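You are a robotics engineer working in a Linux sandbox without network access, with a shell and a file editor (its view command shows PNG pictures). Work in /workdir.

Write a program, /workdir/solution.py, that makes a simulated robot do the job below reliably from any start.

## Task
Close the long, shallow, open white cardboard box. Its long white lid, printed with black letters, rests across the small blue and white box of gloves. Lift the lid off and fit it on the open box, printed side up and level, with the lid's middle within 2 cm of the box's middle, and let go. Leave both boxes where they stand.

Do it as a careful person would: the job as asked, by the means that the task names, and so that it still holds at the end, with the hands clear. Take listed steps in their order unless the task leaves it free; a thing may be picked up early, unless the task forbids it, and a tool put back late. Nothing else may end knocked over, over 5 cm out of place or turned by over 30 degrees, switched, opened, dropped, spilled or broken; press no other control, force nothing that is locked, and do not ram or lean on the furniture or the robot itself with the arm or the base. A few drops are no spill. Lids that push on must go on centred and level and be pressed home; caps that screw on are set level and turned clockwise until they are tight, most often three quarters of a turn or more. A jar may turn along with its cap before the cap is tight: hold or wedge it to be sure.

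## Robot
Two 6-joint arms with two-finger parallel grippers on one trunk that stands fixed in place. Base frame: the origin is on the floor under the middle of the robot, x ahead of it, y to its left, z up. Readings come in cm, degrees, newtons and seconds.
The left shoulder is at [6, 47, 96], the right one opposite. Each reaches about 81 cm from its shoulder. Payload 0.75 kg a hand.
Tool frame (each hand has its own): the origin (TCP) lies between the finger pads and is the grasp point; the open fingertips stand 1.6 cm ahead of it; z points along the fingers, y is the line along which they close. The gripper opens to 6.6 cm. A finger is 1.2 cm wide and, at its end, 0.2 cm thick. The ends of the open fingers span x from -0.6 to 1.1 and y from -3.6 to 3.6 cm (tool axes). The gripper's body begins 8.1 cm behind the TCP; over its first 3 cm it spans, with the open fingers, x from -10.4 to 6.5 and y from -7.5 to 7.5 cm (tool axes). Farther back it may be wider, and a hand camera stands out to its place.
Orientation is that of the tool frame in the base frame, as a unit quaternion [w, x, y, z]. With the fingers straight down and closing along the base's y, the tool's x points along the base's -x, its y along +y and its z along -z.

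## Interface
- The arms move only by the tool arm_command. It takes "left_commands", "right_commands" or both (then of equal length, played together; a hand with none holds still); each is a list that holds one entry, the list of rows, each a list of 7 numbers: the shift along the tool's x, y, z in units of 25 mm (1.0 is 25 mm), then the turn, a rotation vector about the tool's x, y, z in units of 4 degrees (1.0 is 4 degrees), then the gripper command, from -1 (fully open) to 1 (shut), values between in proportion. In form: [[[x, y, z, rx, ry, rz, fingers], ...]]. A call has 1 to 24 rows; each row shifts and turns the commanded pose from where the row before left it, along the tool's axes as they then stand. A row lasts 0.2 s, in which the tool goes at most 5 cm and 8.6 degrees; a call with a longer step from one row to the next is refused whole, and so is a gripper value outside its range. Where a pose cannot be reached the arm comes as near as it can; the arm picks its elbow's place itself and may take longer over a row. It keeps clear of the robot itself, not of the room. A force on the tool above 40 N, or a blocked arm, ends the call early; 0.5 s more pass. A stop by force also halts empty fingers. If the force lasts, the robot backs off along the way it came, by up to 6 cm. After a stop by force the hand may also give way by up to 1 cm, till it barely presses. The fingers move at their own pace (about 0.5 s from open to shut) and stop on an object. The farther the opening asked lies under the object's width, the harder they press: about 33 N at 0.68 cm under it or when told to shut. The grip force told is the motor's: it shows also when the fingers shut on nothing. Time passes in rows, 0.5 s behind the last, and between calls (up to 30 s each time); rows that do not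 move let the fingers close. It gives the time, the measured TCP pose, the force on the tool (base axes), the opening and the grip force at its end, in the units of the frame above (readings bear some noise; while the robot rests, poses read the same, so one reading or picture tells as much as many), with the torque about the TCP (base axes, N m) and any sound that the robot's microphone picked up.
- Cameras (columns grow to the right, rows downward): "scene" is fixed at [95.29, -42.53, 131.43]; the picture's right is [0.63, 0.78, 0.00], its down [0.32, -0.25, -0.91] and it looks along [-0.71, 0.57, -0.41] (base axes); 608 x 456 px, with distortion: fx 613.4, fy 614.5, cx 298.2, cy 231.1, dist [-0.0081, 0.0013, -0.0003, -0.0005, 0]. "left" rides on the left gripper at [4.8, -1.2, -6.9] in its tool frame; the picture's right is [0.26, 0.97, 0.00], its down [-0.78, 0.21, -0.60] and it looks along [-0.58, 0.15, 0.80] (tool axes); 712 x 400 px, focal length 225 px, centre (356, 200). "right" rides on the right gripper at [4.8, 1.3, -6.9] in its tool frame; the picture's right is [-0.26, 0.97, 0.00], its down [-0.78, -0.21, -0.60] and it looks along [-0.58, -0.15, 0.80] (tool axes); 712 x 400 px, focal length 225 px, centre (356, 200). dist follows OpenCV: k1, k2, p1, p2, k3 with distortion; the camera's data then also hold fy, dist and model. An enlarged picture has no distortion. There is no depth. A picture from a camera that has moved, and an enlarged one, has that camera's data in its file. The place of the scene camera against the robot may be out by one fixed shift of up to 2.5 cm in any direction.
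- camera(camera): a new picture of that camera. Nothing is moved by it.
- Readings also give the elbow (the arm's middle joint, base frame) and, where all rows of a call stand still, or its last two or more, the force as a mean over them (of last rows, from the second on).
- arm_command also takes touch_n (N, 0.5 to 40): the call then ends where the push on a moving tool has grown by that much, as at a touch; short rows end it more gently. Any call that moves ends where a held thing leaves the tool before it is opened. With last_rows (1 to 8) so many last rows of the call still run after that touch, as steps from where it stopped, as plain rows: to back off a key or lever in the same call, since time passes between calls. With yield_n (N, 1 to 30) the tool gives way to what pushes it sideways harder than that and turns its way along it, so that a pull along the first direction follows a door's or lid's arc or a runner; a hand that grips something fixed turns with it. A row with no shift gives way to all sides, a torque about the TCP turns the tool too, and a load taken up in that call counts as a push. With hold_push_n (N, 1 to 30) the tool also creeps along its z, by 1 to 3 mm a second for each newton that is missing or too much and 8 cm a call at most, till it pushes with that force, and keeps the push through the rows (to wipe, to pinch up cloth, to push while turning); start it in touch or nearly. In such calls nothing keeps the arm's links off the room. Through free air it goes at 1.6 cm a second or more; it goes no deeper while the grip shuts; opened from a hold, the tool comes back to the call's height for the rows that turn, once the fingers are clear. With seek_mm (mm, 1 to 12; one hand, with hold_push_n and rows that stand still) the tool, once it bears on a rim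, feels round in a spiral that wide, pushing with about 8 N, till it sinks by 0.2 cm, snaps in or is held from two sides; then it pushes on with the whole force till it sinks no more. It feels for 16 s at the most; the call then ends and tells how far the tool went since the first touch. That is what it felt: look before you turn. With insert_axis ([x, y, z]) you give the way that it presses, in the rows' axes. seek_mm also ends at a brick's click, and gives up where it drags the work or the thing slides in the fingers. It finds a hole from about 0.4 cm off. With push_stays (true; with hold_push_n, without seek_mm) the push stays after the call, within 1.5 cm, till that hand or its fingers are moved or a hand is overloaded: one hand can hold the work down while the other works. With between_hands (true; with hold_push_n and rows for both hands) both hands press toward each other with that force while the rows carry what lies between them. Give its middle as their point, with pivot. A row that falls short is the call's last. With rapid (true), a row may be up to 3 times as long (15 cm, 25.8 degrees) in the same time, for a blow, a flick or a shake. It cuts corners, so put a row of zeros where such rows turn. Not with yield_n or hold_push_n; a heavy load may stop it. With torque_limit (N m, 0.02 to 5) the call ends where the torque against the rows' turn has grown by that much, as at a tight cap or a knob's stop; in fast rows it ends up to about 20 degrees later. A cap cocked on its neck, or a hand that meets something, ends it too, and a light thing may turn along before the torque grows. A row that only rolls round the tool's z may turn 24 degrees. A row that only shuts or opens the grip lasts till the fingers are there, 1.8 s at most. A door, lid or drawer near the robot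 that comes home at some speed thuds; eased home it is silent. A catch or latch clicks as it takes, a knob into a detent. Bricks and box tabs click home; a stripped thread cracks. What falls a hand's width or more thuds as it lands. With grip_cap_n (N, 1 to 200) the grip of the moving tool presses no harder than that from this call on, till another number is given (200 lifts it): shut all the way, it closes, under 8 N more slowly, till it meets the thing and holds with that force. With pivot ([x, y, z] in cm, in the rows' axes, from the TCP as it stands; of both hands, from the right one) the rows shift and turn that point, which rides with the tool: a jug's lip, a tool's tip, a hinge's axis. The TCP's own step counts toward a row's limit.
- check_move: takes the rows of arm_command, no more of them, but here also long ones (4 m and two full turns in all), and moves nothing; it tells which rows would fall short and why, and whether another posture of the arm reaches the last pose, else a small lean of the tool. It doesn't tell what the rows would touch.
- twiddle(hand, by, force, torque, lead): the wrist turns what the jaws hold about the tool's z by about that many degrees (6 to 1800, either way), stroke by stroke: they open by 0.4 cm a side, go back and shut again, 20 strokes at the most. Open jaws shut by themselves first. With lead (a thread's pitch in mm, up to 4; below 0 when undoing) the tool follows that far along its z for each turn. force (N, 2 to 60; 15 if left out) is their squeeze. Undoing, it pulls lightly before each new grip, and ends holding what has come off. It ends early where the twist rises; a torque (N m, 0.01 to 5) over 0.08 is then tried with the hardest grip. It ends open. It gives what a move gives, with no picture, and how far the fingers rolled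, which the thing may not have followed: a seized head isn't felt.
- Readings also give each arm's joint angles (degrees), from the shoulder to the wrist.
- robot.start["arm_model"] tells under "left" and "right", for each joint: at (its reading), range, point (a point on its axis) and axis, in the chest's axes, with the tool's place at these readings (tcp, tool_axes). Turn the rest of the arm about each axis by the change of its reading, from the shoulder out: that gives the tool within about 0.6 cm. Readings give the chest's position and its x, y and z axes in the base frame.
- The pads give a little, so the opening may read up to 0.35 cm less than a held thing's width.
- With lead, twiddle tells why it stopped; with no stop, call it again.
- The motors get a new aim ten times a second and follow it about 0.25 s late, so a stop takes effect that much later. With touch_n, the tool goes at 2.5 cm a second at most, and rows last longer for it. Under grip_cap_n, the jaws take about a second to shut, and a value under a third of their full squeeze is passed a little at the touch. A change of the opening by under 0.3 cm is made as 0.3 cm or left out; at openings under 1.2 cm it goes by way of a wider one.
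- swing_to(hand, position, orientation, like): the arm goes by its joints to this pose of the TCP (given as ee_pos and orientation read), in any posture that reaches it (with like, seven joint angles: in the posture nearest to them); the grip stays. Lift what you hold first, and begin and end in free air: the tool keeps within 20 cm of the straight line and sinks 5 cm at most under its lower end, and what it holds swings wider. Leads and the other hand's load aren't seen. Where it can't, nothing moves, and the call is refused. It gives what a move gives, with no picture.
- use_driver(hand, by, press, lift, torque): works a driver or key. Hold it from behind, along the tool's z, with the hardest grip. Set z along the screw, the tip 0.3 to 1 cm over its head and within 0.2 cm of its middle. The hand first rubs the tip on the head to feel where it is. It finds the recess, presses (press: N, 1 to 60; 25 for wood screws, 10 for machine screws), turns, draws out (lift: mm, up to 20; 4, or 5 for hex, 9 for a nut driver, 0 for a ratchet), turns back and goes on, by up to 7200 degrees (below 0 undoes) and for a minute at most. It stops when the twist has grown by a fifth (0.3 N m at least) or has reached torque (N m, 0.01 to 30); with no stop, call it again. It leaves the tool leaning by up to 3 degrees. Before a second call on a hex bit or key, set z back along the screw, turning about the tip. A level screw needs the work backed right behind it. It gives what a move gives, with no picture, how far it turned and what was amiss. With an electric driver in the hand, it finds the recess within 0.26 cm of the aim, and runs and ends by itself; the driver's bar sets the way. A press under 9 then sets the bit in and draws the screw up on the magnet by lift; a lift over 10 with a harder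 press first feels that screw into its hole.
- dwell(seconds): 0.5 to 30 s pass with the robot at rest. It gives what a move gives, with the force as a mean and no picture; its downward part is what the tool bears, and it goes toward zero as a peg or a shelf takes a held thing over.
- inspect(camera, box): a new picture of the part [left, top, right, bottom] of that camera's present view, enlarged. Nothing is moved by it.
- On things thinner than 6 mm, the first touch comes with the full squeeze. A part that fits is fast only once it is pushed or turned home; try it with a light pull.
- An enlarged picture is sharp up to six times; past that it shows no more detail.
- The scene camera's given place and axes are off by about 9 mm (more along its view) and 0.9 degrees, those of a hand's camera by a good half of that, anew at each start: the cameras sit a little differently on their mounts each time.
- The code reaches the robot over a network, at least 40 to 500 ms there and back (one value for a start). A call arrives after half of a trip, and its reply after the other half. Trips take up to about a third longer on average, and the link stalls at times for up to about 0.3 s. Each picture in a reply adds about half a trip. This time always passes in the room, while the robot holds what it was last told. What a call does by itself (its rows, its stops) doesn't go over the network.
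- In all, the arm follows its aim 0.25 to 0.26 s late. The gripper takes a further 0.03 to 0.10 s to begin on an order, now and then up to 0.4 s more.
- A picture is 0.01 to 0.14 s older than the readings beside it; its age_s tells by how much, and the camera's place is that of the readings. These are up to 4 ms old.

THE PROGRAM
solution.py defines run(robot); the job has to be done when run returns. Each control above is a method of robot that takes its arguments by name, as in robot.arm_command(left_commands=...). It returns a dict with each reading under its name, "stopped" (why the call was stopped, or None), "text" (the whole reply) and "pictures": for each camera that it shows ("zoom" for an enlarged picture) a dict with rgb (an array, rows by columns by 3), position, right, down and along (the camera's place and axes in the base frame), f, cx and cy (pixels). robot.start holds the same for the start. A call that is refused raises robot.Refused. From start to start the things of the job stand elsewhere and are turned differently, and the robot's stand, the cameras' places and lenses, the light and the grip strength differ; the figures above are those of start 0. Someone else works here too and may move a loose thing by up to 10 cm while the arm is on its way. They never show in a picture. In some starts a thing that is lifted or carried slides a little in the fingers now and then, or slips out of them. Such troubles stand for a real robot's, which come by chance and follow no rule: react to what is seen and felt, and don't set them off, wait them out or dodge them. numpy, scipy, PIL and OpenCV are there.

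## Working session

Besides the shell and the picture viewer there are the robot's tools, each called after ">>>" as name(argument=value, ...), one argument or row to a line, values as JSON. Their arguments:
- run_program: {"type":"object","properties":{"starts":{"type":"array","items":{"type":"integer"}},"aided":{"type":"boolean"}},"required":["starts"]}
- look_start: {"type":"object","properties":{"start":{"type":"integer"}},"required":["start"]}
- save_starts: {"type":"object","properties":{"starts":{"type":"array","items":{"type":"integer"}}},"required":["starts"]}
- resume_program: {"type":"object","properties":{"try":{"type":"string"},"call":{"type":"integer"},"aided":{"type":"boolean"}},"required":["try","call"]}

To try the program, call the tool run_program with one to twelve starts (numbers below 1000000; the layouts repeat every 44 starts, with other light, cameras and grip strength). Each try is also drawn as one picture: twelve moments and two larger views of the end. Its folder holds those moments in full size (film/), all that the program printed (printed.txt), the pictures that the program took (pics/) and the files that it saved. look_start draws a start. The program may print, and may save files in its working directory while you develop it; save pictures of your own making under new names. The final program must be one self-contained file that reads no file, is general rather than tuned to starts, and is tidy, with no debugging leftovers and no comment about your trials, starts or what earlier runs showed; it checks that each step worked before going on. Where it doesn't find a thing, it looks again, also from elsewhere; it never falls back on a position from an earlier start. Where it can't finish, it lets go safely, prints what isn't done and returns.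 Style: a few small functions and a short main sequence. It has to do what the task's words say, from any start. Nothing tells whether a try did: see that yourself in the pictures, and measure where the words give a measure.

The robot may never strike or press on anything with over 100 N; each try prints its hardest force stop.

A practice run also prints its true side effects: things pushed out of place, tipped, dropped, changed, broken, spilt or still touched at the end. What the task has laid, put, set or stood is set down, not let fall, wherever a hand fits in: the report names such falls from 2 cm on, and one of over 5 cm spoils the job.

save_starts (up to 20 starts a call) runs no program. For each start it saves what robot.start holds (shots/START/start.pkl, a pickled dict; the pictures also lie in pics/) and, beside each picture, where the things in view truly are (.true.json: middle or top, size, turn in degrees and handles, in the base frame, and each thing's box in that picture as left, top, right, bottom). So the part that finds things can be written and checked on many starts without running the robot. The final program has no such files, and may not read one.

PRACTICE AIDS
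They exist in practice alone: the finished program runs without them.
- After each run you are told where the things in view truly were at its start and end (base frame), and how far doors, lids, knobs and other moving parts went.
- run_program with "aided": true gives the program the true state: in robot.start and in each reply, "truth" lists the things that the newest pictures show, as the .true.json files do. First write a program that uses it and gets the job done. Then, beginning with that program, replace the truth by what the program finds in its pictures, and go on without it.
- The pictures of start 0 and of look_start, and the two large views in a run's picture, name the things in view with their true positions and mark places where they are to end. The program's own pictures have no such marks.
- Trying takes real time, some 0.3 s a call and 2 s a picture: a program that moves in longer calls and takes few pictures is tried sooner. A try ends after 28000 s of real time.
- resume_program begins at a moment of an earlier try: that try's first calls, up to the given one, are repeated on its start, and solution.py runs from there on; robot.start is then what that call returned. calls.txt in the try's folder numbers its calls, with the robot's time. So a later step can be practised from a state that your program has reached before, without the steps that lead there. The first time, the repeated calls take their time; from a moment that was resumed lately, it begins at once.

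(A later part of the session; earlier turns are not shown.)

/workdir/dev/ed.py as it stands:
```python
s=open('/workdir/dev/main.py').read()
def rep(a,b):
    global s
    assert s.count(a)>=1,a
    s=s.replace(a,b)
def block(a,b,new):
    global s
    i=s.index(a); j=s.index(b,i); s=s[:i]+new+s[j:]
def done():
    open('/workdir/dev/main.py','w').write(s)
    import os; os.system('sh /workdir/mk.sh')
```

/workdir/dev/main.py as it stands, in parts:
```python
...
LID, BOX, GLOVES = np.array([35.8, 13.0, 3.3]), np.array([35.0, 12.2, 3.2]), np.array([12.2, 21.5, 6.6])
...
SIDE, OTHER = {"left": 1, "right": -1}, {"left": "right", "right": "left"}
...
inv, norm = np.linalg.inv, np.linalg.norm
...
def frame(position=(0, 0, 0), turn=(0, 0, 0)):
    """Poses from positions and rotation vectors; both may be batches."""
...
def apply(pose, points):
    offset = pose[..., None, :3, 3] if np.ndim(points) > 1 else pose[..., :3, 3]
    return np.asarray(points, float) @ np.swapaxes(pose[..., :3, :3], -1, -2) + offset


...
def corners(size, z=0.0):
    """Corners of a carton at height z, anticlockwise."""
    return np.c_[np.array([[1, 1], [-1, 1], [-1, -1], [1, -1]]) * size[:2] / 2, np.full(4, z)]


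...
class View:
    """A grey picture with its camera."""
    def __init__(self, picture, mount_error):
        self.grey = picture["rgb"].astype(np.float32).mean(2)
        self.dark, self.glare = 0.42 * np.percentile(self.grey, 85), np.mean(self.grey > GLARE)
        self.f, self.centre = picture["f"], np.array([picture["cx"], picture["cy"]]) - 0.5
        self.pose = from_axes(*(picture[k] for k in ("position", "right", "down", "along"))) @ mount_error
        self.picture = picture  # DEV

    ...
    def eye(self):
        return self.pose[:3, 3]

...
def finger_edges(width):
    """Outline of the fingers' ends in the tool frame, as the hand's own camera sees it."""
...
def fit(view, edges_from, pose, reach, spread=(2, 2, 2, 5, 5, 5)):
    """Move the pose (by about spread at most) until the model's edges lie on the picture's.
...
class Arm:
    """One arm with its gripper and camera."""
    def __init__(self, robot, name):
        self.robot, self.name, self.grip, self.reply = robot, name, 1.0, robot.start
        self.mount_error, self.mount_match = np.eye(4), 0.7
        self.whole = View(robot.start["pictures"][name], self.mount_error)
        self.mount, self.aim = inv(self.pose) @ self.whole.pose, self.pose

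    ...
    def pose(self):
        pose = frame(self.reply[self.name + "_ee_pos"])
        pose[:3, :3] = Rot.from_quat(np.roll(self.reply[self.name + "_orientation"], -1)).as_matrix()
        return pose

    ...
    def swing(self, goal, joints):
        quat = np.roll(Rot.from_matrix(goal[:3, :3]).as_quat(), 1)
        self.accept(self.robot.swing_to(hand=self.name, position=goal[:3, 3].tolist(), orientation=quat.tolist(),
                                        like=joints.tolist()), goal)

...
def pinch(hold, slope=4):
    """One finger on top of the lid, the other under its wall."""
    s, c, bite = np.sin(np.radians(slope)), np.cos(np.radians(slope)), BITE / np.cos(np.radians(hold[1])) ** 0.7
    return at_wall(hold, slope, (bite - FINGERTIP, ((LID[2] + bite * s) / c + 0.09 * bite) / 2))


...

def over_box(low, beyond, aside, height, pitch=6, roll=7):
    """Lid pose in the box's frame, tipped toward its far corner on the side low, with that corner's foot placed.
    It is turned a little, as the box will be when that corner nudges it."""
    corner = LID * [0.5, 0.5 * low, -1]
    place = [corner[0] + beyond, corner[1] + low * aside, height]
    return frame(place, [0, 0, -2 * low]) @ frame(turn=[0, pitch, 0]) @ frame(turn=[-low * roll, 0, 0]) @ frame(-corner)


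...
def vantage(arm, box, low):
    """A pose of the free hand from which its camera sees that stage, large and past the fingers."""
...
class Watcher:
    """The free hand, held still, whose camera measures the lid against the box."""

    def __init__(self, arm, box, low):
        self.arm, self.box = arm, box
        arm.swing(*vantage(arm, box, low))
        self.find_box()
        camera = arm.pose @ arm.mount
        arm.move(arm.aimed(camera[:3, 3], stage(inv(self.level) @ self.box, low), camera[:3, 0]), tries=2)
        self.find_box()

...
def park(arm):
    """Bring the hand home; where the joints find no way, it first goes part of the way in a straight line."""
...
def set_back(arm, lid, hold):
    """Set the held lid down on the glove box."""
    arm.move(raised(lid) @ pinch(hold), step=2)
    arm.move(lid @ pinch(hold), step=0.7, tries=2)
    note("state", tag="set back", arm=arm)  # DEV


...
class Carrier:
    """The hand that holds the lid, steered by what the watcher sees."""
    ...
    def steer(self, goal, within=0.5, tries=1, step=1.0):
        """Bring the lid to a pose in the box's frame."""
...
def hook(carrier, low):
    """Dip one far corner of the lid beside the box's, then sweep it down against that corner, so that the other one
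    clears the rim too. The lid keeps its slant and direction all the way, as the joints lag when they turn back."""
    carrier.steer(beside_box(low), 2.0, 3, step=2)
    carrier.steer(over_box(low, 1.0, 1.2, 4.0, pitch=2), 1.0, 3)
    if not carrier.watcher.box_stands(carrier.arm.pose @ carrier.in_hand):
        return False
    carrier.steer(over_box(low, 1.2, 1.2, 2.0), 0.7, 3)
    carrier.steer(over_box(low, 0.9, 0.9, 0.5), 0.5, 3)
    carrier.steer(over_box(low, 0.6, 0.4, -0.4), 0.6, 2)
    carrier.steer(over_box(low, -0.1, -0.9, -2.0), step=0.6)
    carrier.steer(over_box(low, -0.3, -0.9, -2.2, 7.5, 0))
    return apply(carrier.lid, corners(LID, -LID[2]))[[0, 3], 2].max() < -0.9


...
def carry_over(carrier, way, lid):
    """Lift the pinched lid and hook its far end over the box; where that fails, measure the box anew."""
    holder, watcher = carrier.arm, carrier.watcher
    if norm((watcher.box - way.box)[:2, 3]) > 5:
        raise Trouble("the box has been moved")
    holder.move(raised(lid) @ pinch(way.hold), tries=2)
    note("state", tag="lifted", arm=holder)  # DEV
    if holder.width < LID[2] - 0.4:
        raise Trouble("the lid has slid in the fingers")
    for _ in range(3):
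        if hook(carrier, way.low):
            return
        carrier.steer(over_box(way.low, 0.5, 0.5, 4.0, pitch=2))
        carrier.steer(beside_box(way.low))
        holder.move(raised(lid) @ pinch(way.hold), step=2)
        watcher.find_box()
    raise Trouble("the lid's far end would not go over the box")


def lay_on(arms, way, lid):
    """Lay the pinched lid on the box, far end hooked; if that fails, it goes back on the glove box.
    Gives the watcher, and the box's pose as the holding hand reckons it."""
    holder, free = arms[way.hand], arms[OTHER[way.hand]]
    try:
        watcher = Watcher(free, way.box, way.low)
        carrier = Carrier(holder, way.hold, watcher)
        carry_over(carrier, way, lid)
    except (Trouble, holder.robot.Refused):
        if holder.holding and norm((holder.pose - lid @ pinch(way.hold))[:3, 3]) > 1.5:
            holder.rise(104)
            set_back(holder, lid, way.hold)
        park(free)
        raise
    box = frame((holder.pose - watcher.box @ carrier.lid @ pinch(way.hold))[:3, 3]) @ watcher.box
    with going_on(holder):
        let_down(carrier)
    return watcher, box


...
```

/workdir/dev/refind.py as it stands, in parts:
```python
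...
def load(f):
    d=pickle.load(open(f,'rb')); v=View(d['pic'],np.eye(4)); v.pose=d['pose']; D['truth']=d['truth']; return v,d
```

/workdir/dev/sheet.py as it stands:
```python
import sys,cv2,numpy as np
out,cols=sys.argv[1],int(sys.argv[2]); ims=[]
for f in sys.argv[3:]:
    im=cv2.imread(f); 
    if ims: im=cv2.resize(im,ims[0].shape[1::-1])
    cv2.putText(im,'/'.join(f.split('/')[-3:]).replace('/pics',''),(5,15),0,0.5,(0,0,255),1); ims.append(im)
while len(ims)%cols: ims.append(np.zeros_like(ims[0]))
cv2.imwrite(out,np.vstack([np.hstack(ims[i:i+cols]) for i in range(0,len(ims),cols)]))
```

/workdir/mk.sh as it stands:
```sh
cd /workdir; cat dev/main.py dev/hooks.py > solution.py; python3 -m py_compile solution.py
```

```bash
cd /workdir && python3 - <<'E'
exec(open('/workdir/dev/ed.py').read())
rep('''def over_box(low, beyond, aside, height, pitch=6, roll=7):
    """Lid pose in the box's frame, tipped toward its far corner on the side low, with that corner's foot placed.
    It is turned a little, as the box will be when that corner nudges it."""
    corner = LID * [0.5, 0.5 * low, -1]
    place = [corner[0] + beyond, corner[1] + low * aside, height]
    return frame(place, [0, 0, -2 * low]) @ frame(turn=[0, pitch, 0]) @ frame(turn=[-low * roll, 0, 0]) @ frame(-corner)
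''','''def over_box(low, beyond, aside, height, pitch=6, roll=7, yaw=-2):
    """Lid pose in the box's frame, tipped toward its far corner on the side low, with that corner's foot placed.
    It is turned a little, as the box will be when that corner nudges it."""
    corner = LID * [0.5, 0.5 * low, -1]
    place = frame([corner[0] + beyond, corner[1] + low * aside, height], [0, 0, low * yaw])
    return place @ frame(turn=[0, pitch, 0]) @ frame(turn=[-low * roll, 0, 0]) @ frame(-corner)
''')
rep('''    return apply(carrier.lid, corners(LID, -LID[2]))[[0, 3], 2].max() < -0.9
''','''    if apply(carrier.lid, corners(LID, -LID[2]))[[0, 3], 2].max() < -0.9:
        return True
    draw_clear(carrier, low)
    return False


def draw_clear(carrier, low):
    """With the lid's dipped corner, draw the box's far end a little away from whatever stands in the other's way."""
    carrier.steer(over_box(low, 0.2, 0.6, -1.2, yaw=1), 0.6, 2)
    carrier.steer(over_box(low, -1.4, 2.2, -1.2, yaw=3.5), step=0.6)
''')
rep('''        carrier.steer(over_box(way.low, 0.5, 0.5, 4.0, pitch=2))
''','''        carrier.steer(over_box(way.low, -0.5, 2.2, 4.0, pitch=2, yaw=2))
''')
done()
E
grep -n "def move" -A14 dev/main.py
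```

```text
390:    def move(self, goal, step=1.5, tries=1):
391-        """Go straight toward the goal, step cm a row; each further try makes up for what the soft joints left over."""
392-        for _ in range(tries):
393-            way = inv(self.pose) @ goal
394-            shift, turn = norm(way[:3, 3]), norm(turn_of(way))
395-            if shift < 0.15 and turn < 0.45:
396-                return
397-            start, n = self.slack(goal) @ self.aim, 1 + int(max(shift, turn / 2) / step)
398-            self.play([between(self.aim, start, 0.5)] + [between(start, start @ way, i / n) for i in range(n + 1)])
399-            note("moved", arm=self, goal=goal, shift=shift)  # DEV
400-
401-    def rise(self, height):
402-        """Go straight up toward this height, as far as the joints allow."""
403-        goals = [frame([0, 0, up]) @ self.pose for up in np.arange(height - self.pose[2, 3], 0, -1)]
404-        reachable = (goal for goal in goals if postures(self.name, [frame([0, 0, 2]) @ goal])[1] > 0)
```

>>> run_program(
  starts=[34,78,122,87],
  aided=true,
)

```text
start 34: the program ran to its end; ended at 177 s after 123 calls; force stops 0; side effects: none; picture: runs/058_start34/film.png
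truly, at the start (base frame, cm): chart paper box lid middle [49.0, -4.9, 98.2], turned 0.0 degrees; chart paper box middle [48.8, 24.0, 91.6], turned 17.0 degrees; centrifuge power button middle [53.7, -56.4, 92.6], slid to -0.0 (shut 0.0, open 0.2); centrifuge speed knob middle [53.1, -51.0, 93.2], turned to 0.0 degrees (shut 0.0, open 270.0); box of nitrile gloves middle [49.0, -4.9, 93.3], turned -90.0 degrees; centrifuge lid middle [67.9, -48.0, 107.6], turned to -0.0 degrees (shut 0.0, open 100.0); centrifuge middle [68.2, -48.0, 98.0], turned -90.0 degrees
truly, at the end (base frame, cm): chart paper box lid middle [48.2, 23.7, 91.9], turned 16.0 degrees; chart paper box middle [48.1, 23.7, 91.6], turned 16.0 degrees; box of nitrile gloves middle [49.0, -4.9, 93.3], turned -90.0 degrees
truly, parts that move: centrifuge power button slides from 0 (shut) to 2 (open) mm: -0 at the start, -0 to -0 on the way, -0 at the end; centrifuge speed knob turns from 0 (shut) to 270 (open) degrees: 0 at the start, 0 to 0 on the way, 0 at the end; centrifuge lid turns from 0 (shut) to 100 (open) degrees: -0 at the start, -0 to -0 on the way, -0 at the end

start 78: the program ran to its end; ended at 196 s after 121 calls; force stops 0; side effects: none; picture: runs/058_start78/film.png
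truly, at the start (base frame, cm): chart paper box lid middle [49.0, -4.9, 98.2], turned 0.0 degrees; chart paper box middle [48.8, 24.0, 91.6], turned 16.0 degrees; centrifuge power button middle [53.7, -56.4, 92.6], slid to -0.0 (shut 0.0, open 0.2); centrifuge speed knob middle [53.0, -51.0, 93.2], turned to 0.0 degrees (shut 0.0, open 270.0); box of nitrile gloves middle [49.0, -4.9, 93.3], turned -90.0 degrees; centrifuge lid middle [67.9, -48.0, 107.6], turned to -0.0 degrees (shut 0.0, open 100.0); centrifuge middle [68.2, -48.0, 98.0], turned -90.0 degrees; steel bath lid middle [51.5, 56.0, 120.7], turned -90.0 degrees
truly, at the end (base frame, cm): chart paper box lid middle [48.5, 23.8, 91.9], turned 16.0 degrees; chart paper box middle [48.4, 23.8, 91.6], turned 16.0 degrees; box of nitrile gloves middle [49.0, -4.9, 93.3], turned -90.0 degrees
truly, parts that move: centrifuge power button slides from 0 (shut) to 2 (open) mm: -0 at the start, -0 to -0 on the way, -0 at the end; centrifuge speed knob turns from 0 (shut) to 270 (open) degrees: 0 at the start, 0 to 0 on the way, 0 at the end; centrifuge lid turns from 0 (shut) to 100 (open) degrees: -0 at the start, -0 to -0 on the way, -0 at the end

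start 122: the program ran to its end; ended at 190 s after 132 calls; force stops 0; side effects: none; picture: runs/058_start122/film.png
truly, at the start (base frame, cm): chart paper box lid middle [49.0, -4.9, 98.2], turned 0.0 degrees; chart paper box middle [48.8, 24.0, 91.6], turned 16.0 degrees; centrifuge lid middle [67.9, -48.0, 107.6], turned to -0.0 degrees (shut 0.0, open 100.0); steel bath lid middle [51.5, 56.0, 120.7], turned -90.0 degrees; centrifuge middle [68.2, -48.0, 98.0], turned -90.0 degrees; warming bath return hose middle [62.3, 43.0, 128.3]; box of nitrile gloves middle [49.0, -4.9, 93.3], turned -90.0 degrees
truly, at the end (base frame, cm): chart paper box lid middle [47.8, 23.3, 91.9], turned 16.0 degrees; chart paper box middle [47.7, 23.3, 91.6], turned 16.0 degrees; box of nitrile gloves middle [49.0, -4.9, 93.3], turned -90.0 degrees
truly, parts that move: centrifuge lid turns from 0 (shut) to 100 (open) degrees: -0 at the start, -0 to -0 on the way, -0 at the end

start 87: the program ran to its end; ended at 240 s after 134 calls; force stops 0; side effects: none; picture: runs/058_start87/film.png
truly, at the start (base frame, cm): chart paper box lid middle [44.0, -4.7, 98.2], turned 0.0 degrees; chart paper box middle [41.9, 18.1, 91.6], turned -170.0 degrees; centrifuge power button middle [48.7, -56.4, 92.6], slid to -0.0 (shut 0.0, open 0.2); centrifuge speed knob middle [48.0, -51.0, 93.2], turned to 0.0 degrees (shut 0.0, open 270.0); box of nitrile gloves middle [44.0, -4.7, 93.3], turned -90.0 degrees; centrifuge lid middle [62.9, -48.0, 107.6], turned to -0.0 degrees (shut 0.0, open 100.0); centrifuge middle [63.2, -48.0, 98.0], turned -90.0 degrees
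truly, at the end (base frame, cm): chart paper box lid middle [42.2, 18.1, 91.9], turned 13.0 degrees; chart paper box middle [42.1, 18.1, 91.6], turned -167.0 degrees; box of nitrile gloves middle [44.0, -4.7, 93.3], turned -90.0 degrees
truly, parts that move: centrifuge power button slides from 0 (shut) to 2 (open) mm: -0 at the start, -0 to -0 on the way, -0 at the end; centrifuge speed knob turns from 0 (shut) to 270 (open) degrees: 0 at the start, 0 to 0 on the way, 0 at the end; centrifuge lid turns from 0 (shut) to 100 (open) degrees: -0 at the start, -0 to -0 on the way, -0 at the end
Trouble: the fingers missed the lid
```

```bash
cd /workdir && cat > hk.sh <<'E'
r=$1; shift
for s in "$@"; do f=${r}_start$s; echo == $f; grep '^plan' runs/$f/log.txt | cut -c1-40; grep "steer\|^stands\|^end\|trouble" runs/$f/log.txt | sed 's/  */ /g; s/steer //; s/\[ /[/g; s/ \]/]/g; s/ w .* L/ L/' | awk '{split($0,p,"far \\["); split(p[2],q,"[] ]"); if (!/far/ || q[3]<0.1) print}' | cut -c1-170; done
E
sh hk.sh 058 34 78 122; sed -n 1,32p runs/058_start87/log.txt | sed 's/  */ /g' | cut -c1-190
```

```text
== 058_start34
plan left ((0, -30, -1), 0) [ 48.01  -4.
stands match=0.79 in_view=0.25
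 far [-0.4 -0.21 -0.84] near [-0.22 -0.67 2.65] 0.7 5.6 7.6 gap 1.20 L[48.8 23.4 95.6] y17 t10 z[91.4 99.7] B[48.5 24.0] y16.0
 far [-0.53 -0.18 -0.12] near [-0.4 -0.51 2.87] 0.5 4.8 1.0 gap 2.49 L[48.6 23.6 96.0] y17 t5 z[92.9 99.2] B[48.3 24.0] y17.0
 far [0.29 -0.43 -0.77] near [0.51 0.06 3.24] -0.8 6.4 6.3 gap 0.52 L[49.4 23.8 95.9] y16 t9 z[91.6 100.1] B[48.8 24.2] y16.0
 far [-0.9 -0.8 -0.91] near [-0.66 0.04 3.17] -1.4 6.6 8.2 gap 1.58 L[48.3 23.3 95.8] y15 t11 z[91.3 100.2] B[47.8 23.6] y15.0
stands match=0.79 in_view=0.35
 far [-0.33 0.55 -1.37] near [-0.1 -0.52 2.51] 1.7 6.2 7.5 gap 0.40 L[47.8 23.4 95.3] y17 t10 z[91.0 99.6] B[47.5 23.7] y16.0
 far [-0.59 0.43 -2.17] near [-0.29 -0.28 2.45] 1.1 7.4 -0.6 gap 0.48 L[47.5 23.6 94.9] y17 t7 z[91.0 98.8] B[47.2 23.6] y17.0
end [-0.53 0.07 1.88] ypr 1.0 5.3 -0.1 L[47.1 23.5 93.4] y16 t5 z[90.2 96.6] B[46.7 23.4] y17.0
end [0.5 0.01 0.28] ypr 0.8 -0.1 0.1 L[48.2 23.7 91.9] y16 t0 z[90.2 93.5] B[48.1 23.7] y16.0
== 058_start78
plan left ((0, -30, -1), 0) [47.88 -5.05
stands match=0.84 in_view=0.27
 far [-0.18 -0.24 -0.77] near [-0.01 -0.54 2.61] 0.5 5.4 7.3 gap 1.23 L[49.0 23.5 95.6] y17 t9 z[91.5 99.7] B[48.7 24.0] y16.0
 far [-0.25 -0.28 -0.04] near [-0.15 -0.47 2.58] 0.3 4.2 0.5 gap 2.56 L[48.8 23.6 95.9] y17 t4 z[93.0 98.9] B[48.6 24.0] y16.0
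 far [0.53 -0.49 -0.76] near [0.76 0.17 3.18] -1.1 6.3 6.2 gap 0.50 L[49.6 23.9 95.9] y15 t9 z[91.6 100.1] B[48.6 24.0] y16.0
 far [-0.7 -1.95 -0.75] near [-0.43 -0.05 3.22] -3.1 6.4 6.9 gap 0.54 L[48.7 22.7 95.9] y13 t10 z[91.5 100.2] B[48.1 23.7] y15.0
stands match=0.88 in_view=0.28
 far [-0.27 0.47 -0.95] near [-0.08 -0.5 2.65] 1.6 5.8 6.8 gap 0.49 L[48.0 23.5 95.6] y17 t9 z[91.4 99.8] B[47.8 23.8] y16.0
 far [-0.59 0.51 -1.81] near [-0.31 -0.37 2.5] 1.4 6.9 0.3 gap 0.59 L[47.7 23.7 95.1] y16 t7 z[91.3 98.9] B[47.5 23.7] y16.0
end [0.15 0.18 1.78] ypr 0.8 4.9 -0.0 L[47.9 23.8 93.4] y16 t5 z[90.2 96.6] B[47.4 23.7] y16.0
end [0.62 0.04 0.27] ypr 0.8 -0.3 0.1 L[48.5 23.8 91.9] y16 t0 z[90.2 93.5] B[48.4 23.8] y16.0
== 058_start122
plan left ((0, -30, -1), 0) [47.85 -5.07
stands match=0.81 in_view=0.28
 far [-0.38 -0.2 -0.78] near [-0.21 -0.51 2.66] 0.5 5.5 7.3 gap 1.20 L[48.8 23.5 95.6] y17 t9 z[91.5 99.7] B[48.5 24.0] y16.0
 far [-0.43 -0.28 -0.15] near [-0.33 -0.39 2.56] 0.2 4.3 1.3 gap 2.55 L[48.6 23.7 95.9] y16 t4 z[92.8 98.9] B[48.4 24.0] y16.0
 far [0.28 -0.5 -0.78] near [0.5 -0.04 3.18] -0.7 6.4 6.3 gap 0.51 L[49.4 23.8 95.9] y16 t9 z[91.7 100.1] B[48.6 24.1] y16.0
 far [-0.98 -1.84 -0.79] near [-0.71 -0.08 3.25] -2.8 6.5 7.0 gap 0.59 L[48.4 22.8 95.9] y13 t10 z[91.5 100.2] B[48.0 23.4] y14.0
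stands match=0.84 in_view=0.34
 far [-0.34 0.41 -1.04] near [-0.14 -0.52 2.65] 1.5 5.9 6.7 gap 0.51 L[47.9 23.1 95.6] y16 t9 z[91.4 99.8] B[47.6 23.4] y15.0
 far [-0.6 0.65 -2.07] near [-0.3 -0.4 2.43] 1.7 7.2 0.4 gap 0.33 L[47.6 23.4 95.0] y16 t7 z[91.1 99.0] B[47.3 23.4] y15.0
end [-0.27 0.11 1.82] ypr 1.4 5.0 -0.1 L[47.5 23.3 93.4] y16 t5 z[90.2 96.6] B[47.1 23.2] y16.0
end [-0.05 0.02 0.31] ypr 1.5 -0.1 0.1 L[47.8 23.3 91.9] y16 t0 z[90.2 93.5] B[47.7 23.3] y16.0
L[44.0 -4.7 98.2] y0 t0 z[96.6 99.9] B[41.9 18.1] y-170.0
0 fingers m0.35 [-0.22 0.13 -0.2 ] ypr -0.0 -0.1 0.1
0 fingers m0.94 [ 0.4 -0.39 -0.78] ypr 0.8 -0.1 -0.3
1 find box m0.74 sat0.00 [41.03 16.8 90.93] ypr 13.2 -1.2 -3.0 
2 find box m0.77 sat0.00 [41.06 16.78 90.95] ypr 13.3 -1.1 -2.9 
3 find box m0.71 sat0.00 [40.18 16.71 90.7 ] ypr 13.5 -0.5 -2.8 
4 find box m0.74 sat0.00 [40.14 16.8 90.65] ypr 13.4 -0.6 -2.8 
5 find box m0.80 sat0.00 [41.83 16.71 91.17] ypr 13.1 -1.4 -3.2 
6 find box m0.81 sat0.00 [41.82 16.72 91.16] ypr 13.1 -1.5 -3.2 
7 find lid m0.89 sat0.00 [42.19 -5.43 98.34] ypr 3.3 -0.6 -2.0 
8 find lid m0.90 sat0.00 [42.32 -5.24 98.14] ypr 3.2 -0.7 -1.6 
plan left ((0, -30, -1), 0) [41.86 -4.37 99.09] ypr 3.2 -0.0 -0.0 [40.44 18.49 92.42] ypr 13.1 -0.0 -0.0
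9 fingers m0.26 [-0.79 0.62 0.05] ypr -0.1 0.0 0.0
10 find lid m0.95 sat0.01 [ 42.85 -5.69 102.15] ypr -1.5 -0.7 1.7 off [1.01 0.14 2.82]
11 find lid m0.82 sat0.05 [ 42.38 -4.98 101.57] ypr -1.4 -1.4 1.7 off [-0.48 0.63 -0.8 ]
12 fingers m0.49 [ 0.27 -0.6 -0.72] ypr 0.1 -0.1 -0.1
13 near m0.77 v0.00 off [-0.38 0.22 -0.51] ypr 0.4 -0.7 0.4
14 near m0.66 v0.00 off [-0.22 -0.35 0.05] ypr 2.2 -2.5 0.9
15 near m0.69 v0.00 off [-0. -0.13 -0.03] ypr 0.4 1.5 0.0
pinched 61.4 [24. -4.47 99.13] s1 w 0.0 14.9 L[44.0 -4.7 98.2] y0 t0 z[96.6 99.9] B[41.9 18.1] y-170.0
trouble text=the fingers missed the lid
16 find box m0.78 sat0.01 [41.07 16.8 90.94] ypr 13.2 -1.2 -2.9 
17 find box m0.78 sat0.02 [41.07 16.8 90.93] ypr 13.3 -1.1 -2.9 
18 find lid m0.89 sat0.00 [42.18 -5.41 98.36] ypr 3.3 -0.6 -2.1 
19 find lid m0.90 sat0.00 [42.3 -5.21 98.15] ypr 3.2 -0.7 -1.5 
plan right ((0, 30, 1), 0) [41.84 -4.36 99.09] ypr 3.2 -0.0 -0.0 [39.89 18.49 92.56] ypr 13.3 -0.0 -0.0
20 fingers m0.70 [-0.05 -0.03 -0.02] ypr -0.1 -0.1 0.2
21 find lid m0.88 sat0.00 [ 44.31 -2.2 100.64] ypr 3.8 -1.8 -1.1 off [2.65 1.81 0.98]
22 find lid m0.81 sat0.00 [44.11 -2.66 99.8 ] ypr 3.1 -1.5 -3.1 off [-0.27 -0.28 -0.73]
23 near m0.69 v0.00 off [-0.01 -0.32 -0.27] ypr -1.0 0.5 -0.7
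24 near m0.88 v0.00 off [-0. -0.15 0.09] ypr 0.6 0.2 0.1
pinched 118.0 [26.56 -4.15 97.55] s5 w 3.24 19.9 L[44.0 -4.8 98.3] y0 t1 z[96.4 100.3] B[41.9 18.1] y-170.0
```

```bash
cd /workdir && python3 dev/sheet.py /tmp/s.png 2 runs/058_start87/pics/000_left.png runs/058_start87/d09_fing.jpg runs/058_start87/d12_fing.jpg runs/058_start87/d15_near.jpg
```

```text
(no output)
```

View /tmp/s.png

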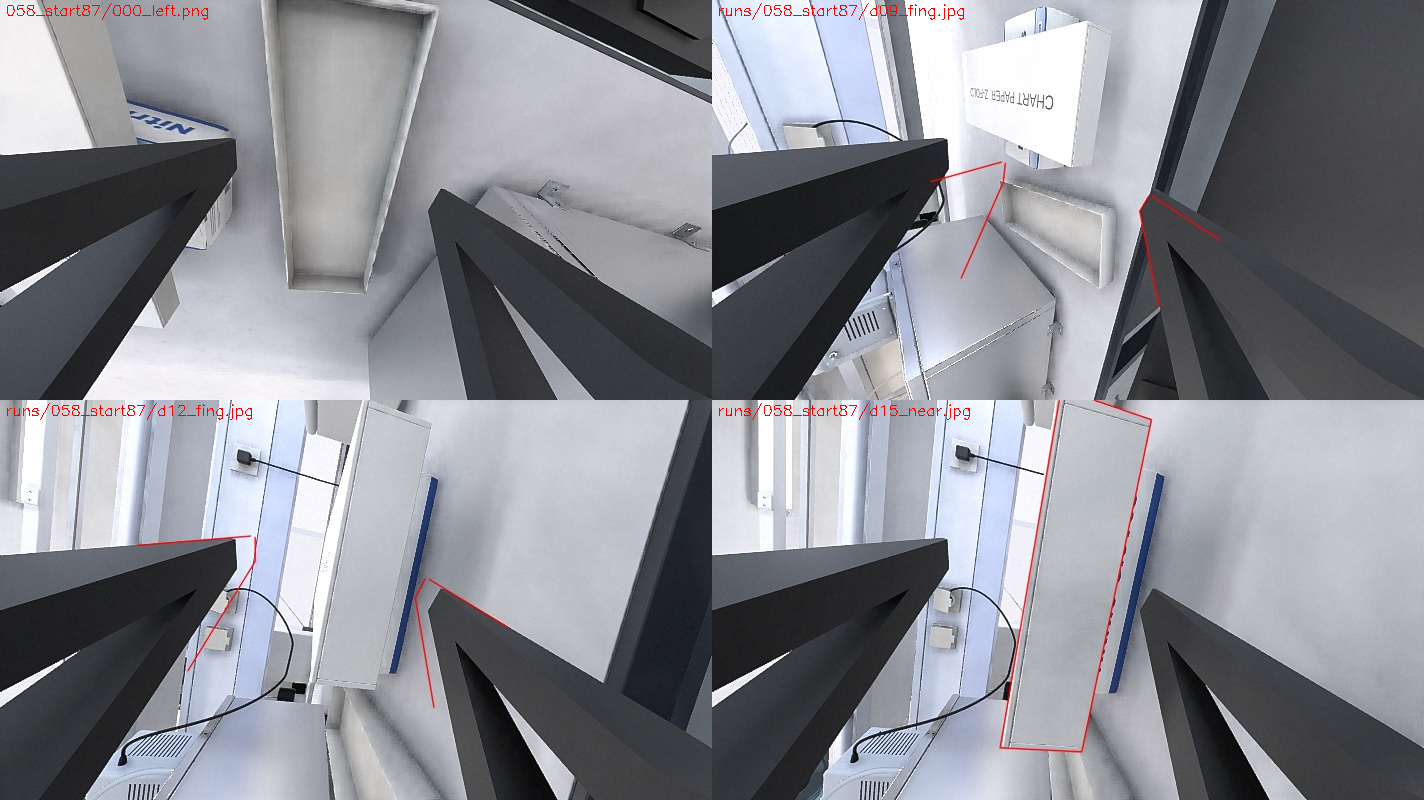

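```bash
cd /workdir && grep -n "def calibrate" -A9 dev/main.py; ls runs/058_start87/pics | head -3; cat runs/058_start87/pics/000_left.json; ls shots | wc -l; ls runs | wc -l; nproc; grep -h "^0 fingers" runs/04[4-9]*/log.txt runs/05*/log.txt | awk '{print substr($3,2,3)}' | sort | uniq -c
```

```text
683:def calibrate(arm, view):
684-    """Find where the camera really sits from the outline of the open fingers; the clearest outline so far counts."""
685-    view.grey, view.dark = cv2.GaussianBlur(np.float32(view.grey > 1.25 * view.dark), (0, 0), 1) * 50, -1
686-    seen, match, _ = fit(view, lambda eye: finger_edges(arm.width), arm.pose, 30, (0.5, 0.5, 0.5, 0.3, 0.3, 0.3))
687-    note("fingers", view=view, arm=arm, seen=seen, match=match)  # DEV
688-    if match > arm.mount_match:
689-        arm.mount_error, arm.mount_match = arm.mount_error @ inv(view.pose) @ arm.pose @ inv(seen) @ view.pose, match
690-
691-
692-def sight(arm, lid, spreads):
000_left.json
000_left.png
000_right.json
{"position": [26.56, 15.23, 115.58], "right": [-0.2545, 0.9669, 0.0158], "down": [0.7834, 0.1965, 0.5896], "along": [0.5671, 0.1624, -0.8075], "f": 225.2, "cx": 356.0, "cy": 200.0, "age_s": 0.044}32
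238
2
      4 0.3
      6 0.4
      3 0.5
      4 0.6
      2 0.7
     12 0.8
    235 0.9
```

```bash
cd /workdir && cat > dev/tcal.py <<'E'
import sys,glob,json,time,pickle; sys.path.insert(0,'/workdir/dev')
import numpy as np, cv2
from main import *
import main
np.set_printoptions(precision=2,suppress=True,linewidth=200)
S=pickle.load(open(sorted(glob.glob('/workdir/shots/*/start.pkl'))[0],'rb'))
class R: start=S
mount={n:Arm(R,n).mount for n in SIDE}
seen=set(); items=[]
for d in sorted(glob.glob('/workdir/runs/*_start*'),reverse=True):
    s=d.split('start')[1]
    if s in seen or not s.isdigit(): continue
    try:
        for n in SIDE:
            p=json.load(open(f'{d}/pics/000_{n}.json')); p['rgb']=cv2.imread(f'{d}/pics/000_{n}.png')[:,:,::-1]; items.append((s,n,p))
        seen.add(s)
    except Exception as e: pass
def prep(p):
    view=View(p,np.eye(4)); view.grey, view.dark = cv2.GaussianBlur(np.float32(view.grey > 1.25 * view.dark), (0, 0), 1) * 50, -1
    return view
out=[]
t0=time.time()
for s,n,p in items:
    view=prep(p); pose=view.pose@inv(mount[n]); sp=(0.5,0.5,0.5,0.3,0.3,0.3)
    a,m,_=fit(view,lambda e:finger_edges(6.59),pose,30,sp)
    r=[m,*(inv(pose)@a)[:3,3]]
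    if m<0.85:
        fits=[fit(view,lambda e:finger_edges(6.59),pose@frame(o),30,sp) for o in itertools.product((-0.6,0.6),repeat=3)]
        b,m2,_=max(fits,key=lambda f:f[1]); r+=[m2,*(inv(pose)@b)[:3,3]]
        print(s,n,np.array(r),np.array([f[1] for f in fits]),flush=True)
    out.append(r[:4])
out=np.array(out); print(len(out),time.time()-t0,out[out[:,0]>0.85,1:].std(0),out[out[:,0]>0.85,1:].mean(0))
E
python3 dev/tcal.py
```

```text
87 left [ 0.35 -0.09  0.23 -0.19  0.97  0.85 -0.66 -2.12] [0.51 0.52 0.37 0.37 0.97 0.27 0.35 0.35]
35 right [ 0.49 -0.32  0.46  0.25  0.49 -0.44  0.53  0.53] [0.49 0.49 0.49 0.49 0.48 0.14 0.49 0.49]
40 right [ 0.5   0.48  0.45  0.82  0.68  1.15  0.14 -0.23] [0.22 0.26 0.43 0.38 0.68 0.53 0.68 0.54]
241 right [ 0.69  0.2   0.   -0.01  0.69  0.2   0.01 -0.01] [0.69 0.69 0.68 0.68 0.69 0.66 0.69 0.69]
227 right [0.55 0.03 0.03 0.16 0.55 0.03 0.03 0.11] [0.32 0.49 0.55 0.49 0.53 0.35 0.55 0.49]
223 right [ 0.55 -0.33 -0.42  0.45  0.55 -0.33 -0.43  0.43] [0.55 0.55 0.55 0.54 0.49 0.55 0.21 0.04]
181 right [ 0.49  1.08  0.13 -0.43  0.61  1.22  0.06 -0.73] [0.25 0.06 0.27 0.35 0.61 0.49 0.61 0.49]
203 right [ 0.6   0.28 -0.34  0.35  0.6   0.29 -0.34  0.34] [0.6  0.6  0.32 0.49 0.6  0.6  0.6  0.51]
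195 right [ 0.74 -0.96 -0.53  0.63  0.75 -1.07 -0.49  0.86] [0.75 0.75 0.74 0.75 0.48 0.31 0.3  0.26]
183 right [ 0.62 -0.06  0.1  -0.82  0.62 -0.06  0.1  -0.82] [0.62 0.27 0.62 0.53 0.61 0.3  0.62 0.2 ]
201 left [ 0.84 -0.21  0.28  0.71  0.84 -0.21  0.28  0.71] [0.84 0.84 0.84 0.84 0.84 0.84 0.84 0.84]
185 right [ 0.54  0.17 -0.07 -0.3   0.57  0.25 -0.1  -0.44] [0.57 0.48 0.54 0.48 0.57 0.49 0.57 0.48]
136 right [ 0.48 -0.01  0.69 -0.59  0.53 -0.8   1.2   1.05] [0.11 0.08 0.48 0.53 0.14 0.11 0.49 0.51]
110 right [ 0.49 -0.25  0.25  0.77  0.49  0.41 -0.07 -0.73] [0.47 0.48 0.48 0.48 0.49 0.48 0.48 0.48]
104 left [ 0.33 -0.04 -0.07  0.51  0.94  0.94 -0.79 -0.29] [0.32 0.43 0.36 0.33 0.94 0.94 0.22 0.41]
104 right [0.49 0.88 0.39 0.1  0.49 0.84 0.42 0.22] [0.15 0.03 0.28 0.47 0.49 0.49 0.49 0.49]
92 left [ 0.84  0.48 -0.02  0.4   0.84  0.48 -0.02  0.39] [0.43 0.84 0.84 0.84 0.84 0.84 0.84 0.84]
95 right [ 0.84 -0.87  0.23  0.04  0.84 -0.87  0.23  0.04] [0.84 0.84 0.84 0.84 0.3  0.28 0.84 0.28]
93 right [ 0.8   0.48  0.14 -0.35  0.8   0.48  0.14 -0.35] [0.25 0.72 0.37 0.72 0.8  0.7  0.8  0.72]
88 right [ 0.7   0.73 -0.07 -0.67  0.7   0.73 -0.07 -0.67] [0.28 0.47 0.3  0.47 0.7  0.7  0.7  0.48]
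62 right [ 0.61  0.59 -0.5  -0.18  0.63  0.66 -0.53 -0.39] [0.3  0.49 0.33 0.47 0.63 0.61 0.63 0.48]
50 right [ 0.49 -0.54  0.08  0.35  0.51 -0.43  0.03  0.1 ] [0.49 0.49 0.49 0.49 0.51 0.14 0.49 0.2 ]
48 left [ 0.82  0.49 -0.05 -0.01  0.82  0.49 -0.05 -0.  ] [0.42 0.82 0.39 0.82 0.82 0.82 0.82 0.82]
48 right [ 0.79  0.36 -0.07 -0.16  0.86  0.37 -0.09 -0.28] [0.79 0.79 0.35 0.78 0.8  0.79 0.86 0.79]
18 right [ 0.82 -0.51 -0.15  0.85  0.82 -0.51 -0.15  0.85] [0.82 0.82 0.82 0.82 0.51 0.82 0.41 0.82]
3 right [0.56 0.33 0.12 0.07 0.56 0.34 0.11 0.05] [0.33 0.49 0.32 0.51 0.56 0.55 0.56 0.54]
16 left [ 0.4   0.25 -0.12  1.65  0.97  1.35  0.37 -0.4 ] [0.4  0.44 0.38 0.44 0.97 0.97 0.97 0.97]
5 left [ 0.85  0.94  0.41 -0.55  0.85  0.93  0.41 -0.55] [0.4  0.46 0.42 0.41 0.85 0.85 0.85 0.85]
2 right [ 0.74 -0.11  0.13 -0.64  0.74 -0.11  0.13 -0.63] [0.65 0.65 0.74 0.74 0.37 0.44 0.74 0.44]
13 right [ 0.56 -0.12  0.04  0.71  0.58 -0.09  0.02  0.61] [0.4  0.55 0.58 0.55 0.57 0.55 0.56 0.55]
304 9.042966604232788 [0.41 0.29 0.51] [0.13 0.02 0.05]
```

```bash
cd /workdir && python3 - <<'E'
import glob,pickle,numpy as np,re
np.set_printoptions(precision=1,suppress=True,linewidth=200)
hi=[];n=0;touch=[]
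for f in sorted(glob.glob('runs/04[7-9]*/rec.pkl')+glob.glob('runs/05*/rec.pkl')):
    r=pickle.load(open(f,'rb')); n+=1
    tags={}
    for l in open(f.replace('rec.pkl','log.txt')):
        m=re.match(r'(before|touch|closed|rock|away|tilt|pinched|lifted) ([\d.]+) ',l)
        if m: tags[float(m.group(2))]=m.group(1)
    ts=sorted(tags)
    for c in r:
        if tags.get(c['t'])=='touch': touch.append(c['f'][2])
        if c['f'][2]>18:
            nxt=next((tags[t] for t in ts if t>=c['t']),'-')
            hi.append((f[5:-8],c['t'],nxt,tags.get(c['t'],''),c['f'][2],round(c['pose'][2,3],1)))
print(n,np.percentile(touch,[0,10,50,90,99,100]))
import collections
print(collections.Counter(h[2] for h in hi))
for h in hi:
    if h[2] not in('closed',) : print(h)
E
```

```text
97 [-1.   7.2 10.2 12.9 18.5 20.5]
Counter({'pinched': 4, 'touch': 2, 'tilt': 2, 'before': 2, '-': 1, 'closed': 1})
('048_start157', 129.4, '-', '', 21.4, np.float64(98.7))
('049_start201', 164.8, 'touch', 'touch', 20.5, np.float64(94.6))
('051_start220', 53.7, 'pinched', '', 19.6, np.float64(99.0))
('052_start220', 55.7, 'pinched', '', 18.7, np.float64(99.4))
('052_start220', 57.4, 'pinched', '', 24.7, np.float64(99.3))
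('052_start220', 58.9, 'pinched', '', 22.5, np.float64(99.3))
('053_start229', 139.4, 'tilt', '', 18.9, np.float64(98.6))
('053_start245', 178.9, 'touch', 'touch', 18.5, np.float64(94.6))
('054_start230', 126.3, 'tilt', '', 18.7, np.float64(98.4))
('057_start35', 177.9, 'before', '', 22.3, np.float64(94.4))
('057_start35', 179.5, 'before', '', 25.2, np.float64(94.4))
```

```bash
cd /workdir && python3 - <<'E'
exec(open('/workdir/dev/ed.py').read())
rep('''        """Go straight toward the goal, step cm a row; each further try makes up for what the soft joints left over."""
        for _ in range(tries):
''','''        """Go straight toward the goal, step cm a row; each further try makes up for what the soft joints left over.
        A hand that already bears on something goes no deeper."""
        for _ in range(tries):
            if self.reply[self.name + "_contact_force"][2] > 20:
                goal = frame([0, 0, max(0, self.pose[2, 3] - goal[2, 3])]) @ goal
''')
rep('''    seen, match, _ = fit(view, lambda eye: finger_edges(arm.width), arm.pose, 30, (0.5, 0.5, 0.5, 0.3, 0.3, 0.3))
''','''    guesses = arm.pose @ frame([(0, 0, 0), *itertools.product((-0.6, 0.6), repeat=3)])
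    fits = (fit(view, lambda eye: finger_edges(arm.width), guess, 30, [0.5] * 3 + [0.3] * 3) for guess in guesses)
    seen, match, _ = max(fits, key=lambda f: f[1])
''')
rep('''    def __init__(self, arm, box, low):
        self.arm, self.box = arm, box
        arm.swing(*vantage(arm, box, low))
''','''    def __init__(self, arm, box):
        self.arm, self.box, self.level, self.view = arm, box, np.eye(4), None

    def take_post(self, low):
        arm = self.arm
        arm.swing(*vantage(arm, self.box, low))
''')
rep('''    try:
        watcher = Watcher(free, way.box, way.low)
        carrier = Carrier(holder, way.hold, watcher)
''','''    watcher = Watcher(free, way.box)
    carrier = Carrier(holder, way.hold, watcher)
    try:
        watcher.take_post(way.low)
''')
rep('''            set_back(holder, lid, way.hold)
        park(free)
''','''            astray = (pinch(way.hold) @ carrier.in_hand)[1, 3]
            set_back(holder, lid @ frame([0, -astray, 0]), way.hold)
        park(free)
''')
done()
E
grep -n "class Watcher" -A16 dev/main.py; awk 'length>120' dev/main.py
```

```text
646:class Watcher:
647-    """The free hand, held still, whose camera measures the lid against the box."""
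648-
649-    def __init__(self, arm, box):
650-        self.arm, self.box, self.level, self.view = arm, box, np.eye(4), None
651-
652-    def take_post(self, low):
653-        arm = self.arm
654-        arm.swing(*vantage(arm, self.box, low))
655-        self.find_box()
656-        camera = arm.pose @ arm.mount
657-        arm.move(arm.aimed(camera[:3, 3], stage(inv(self.level) @ self.box, low), camera[:3, 0]), tries=2)
658-        self.find_box()
659-
660-    def find_box(self):
661-        """Measure the box and the camera's tilt. In its old place a partial match will do: the lid may hide some."""
662-        for radius, least in ((14, 0.64), (2, 0.52)):
```

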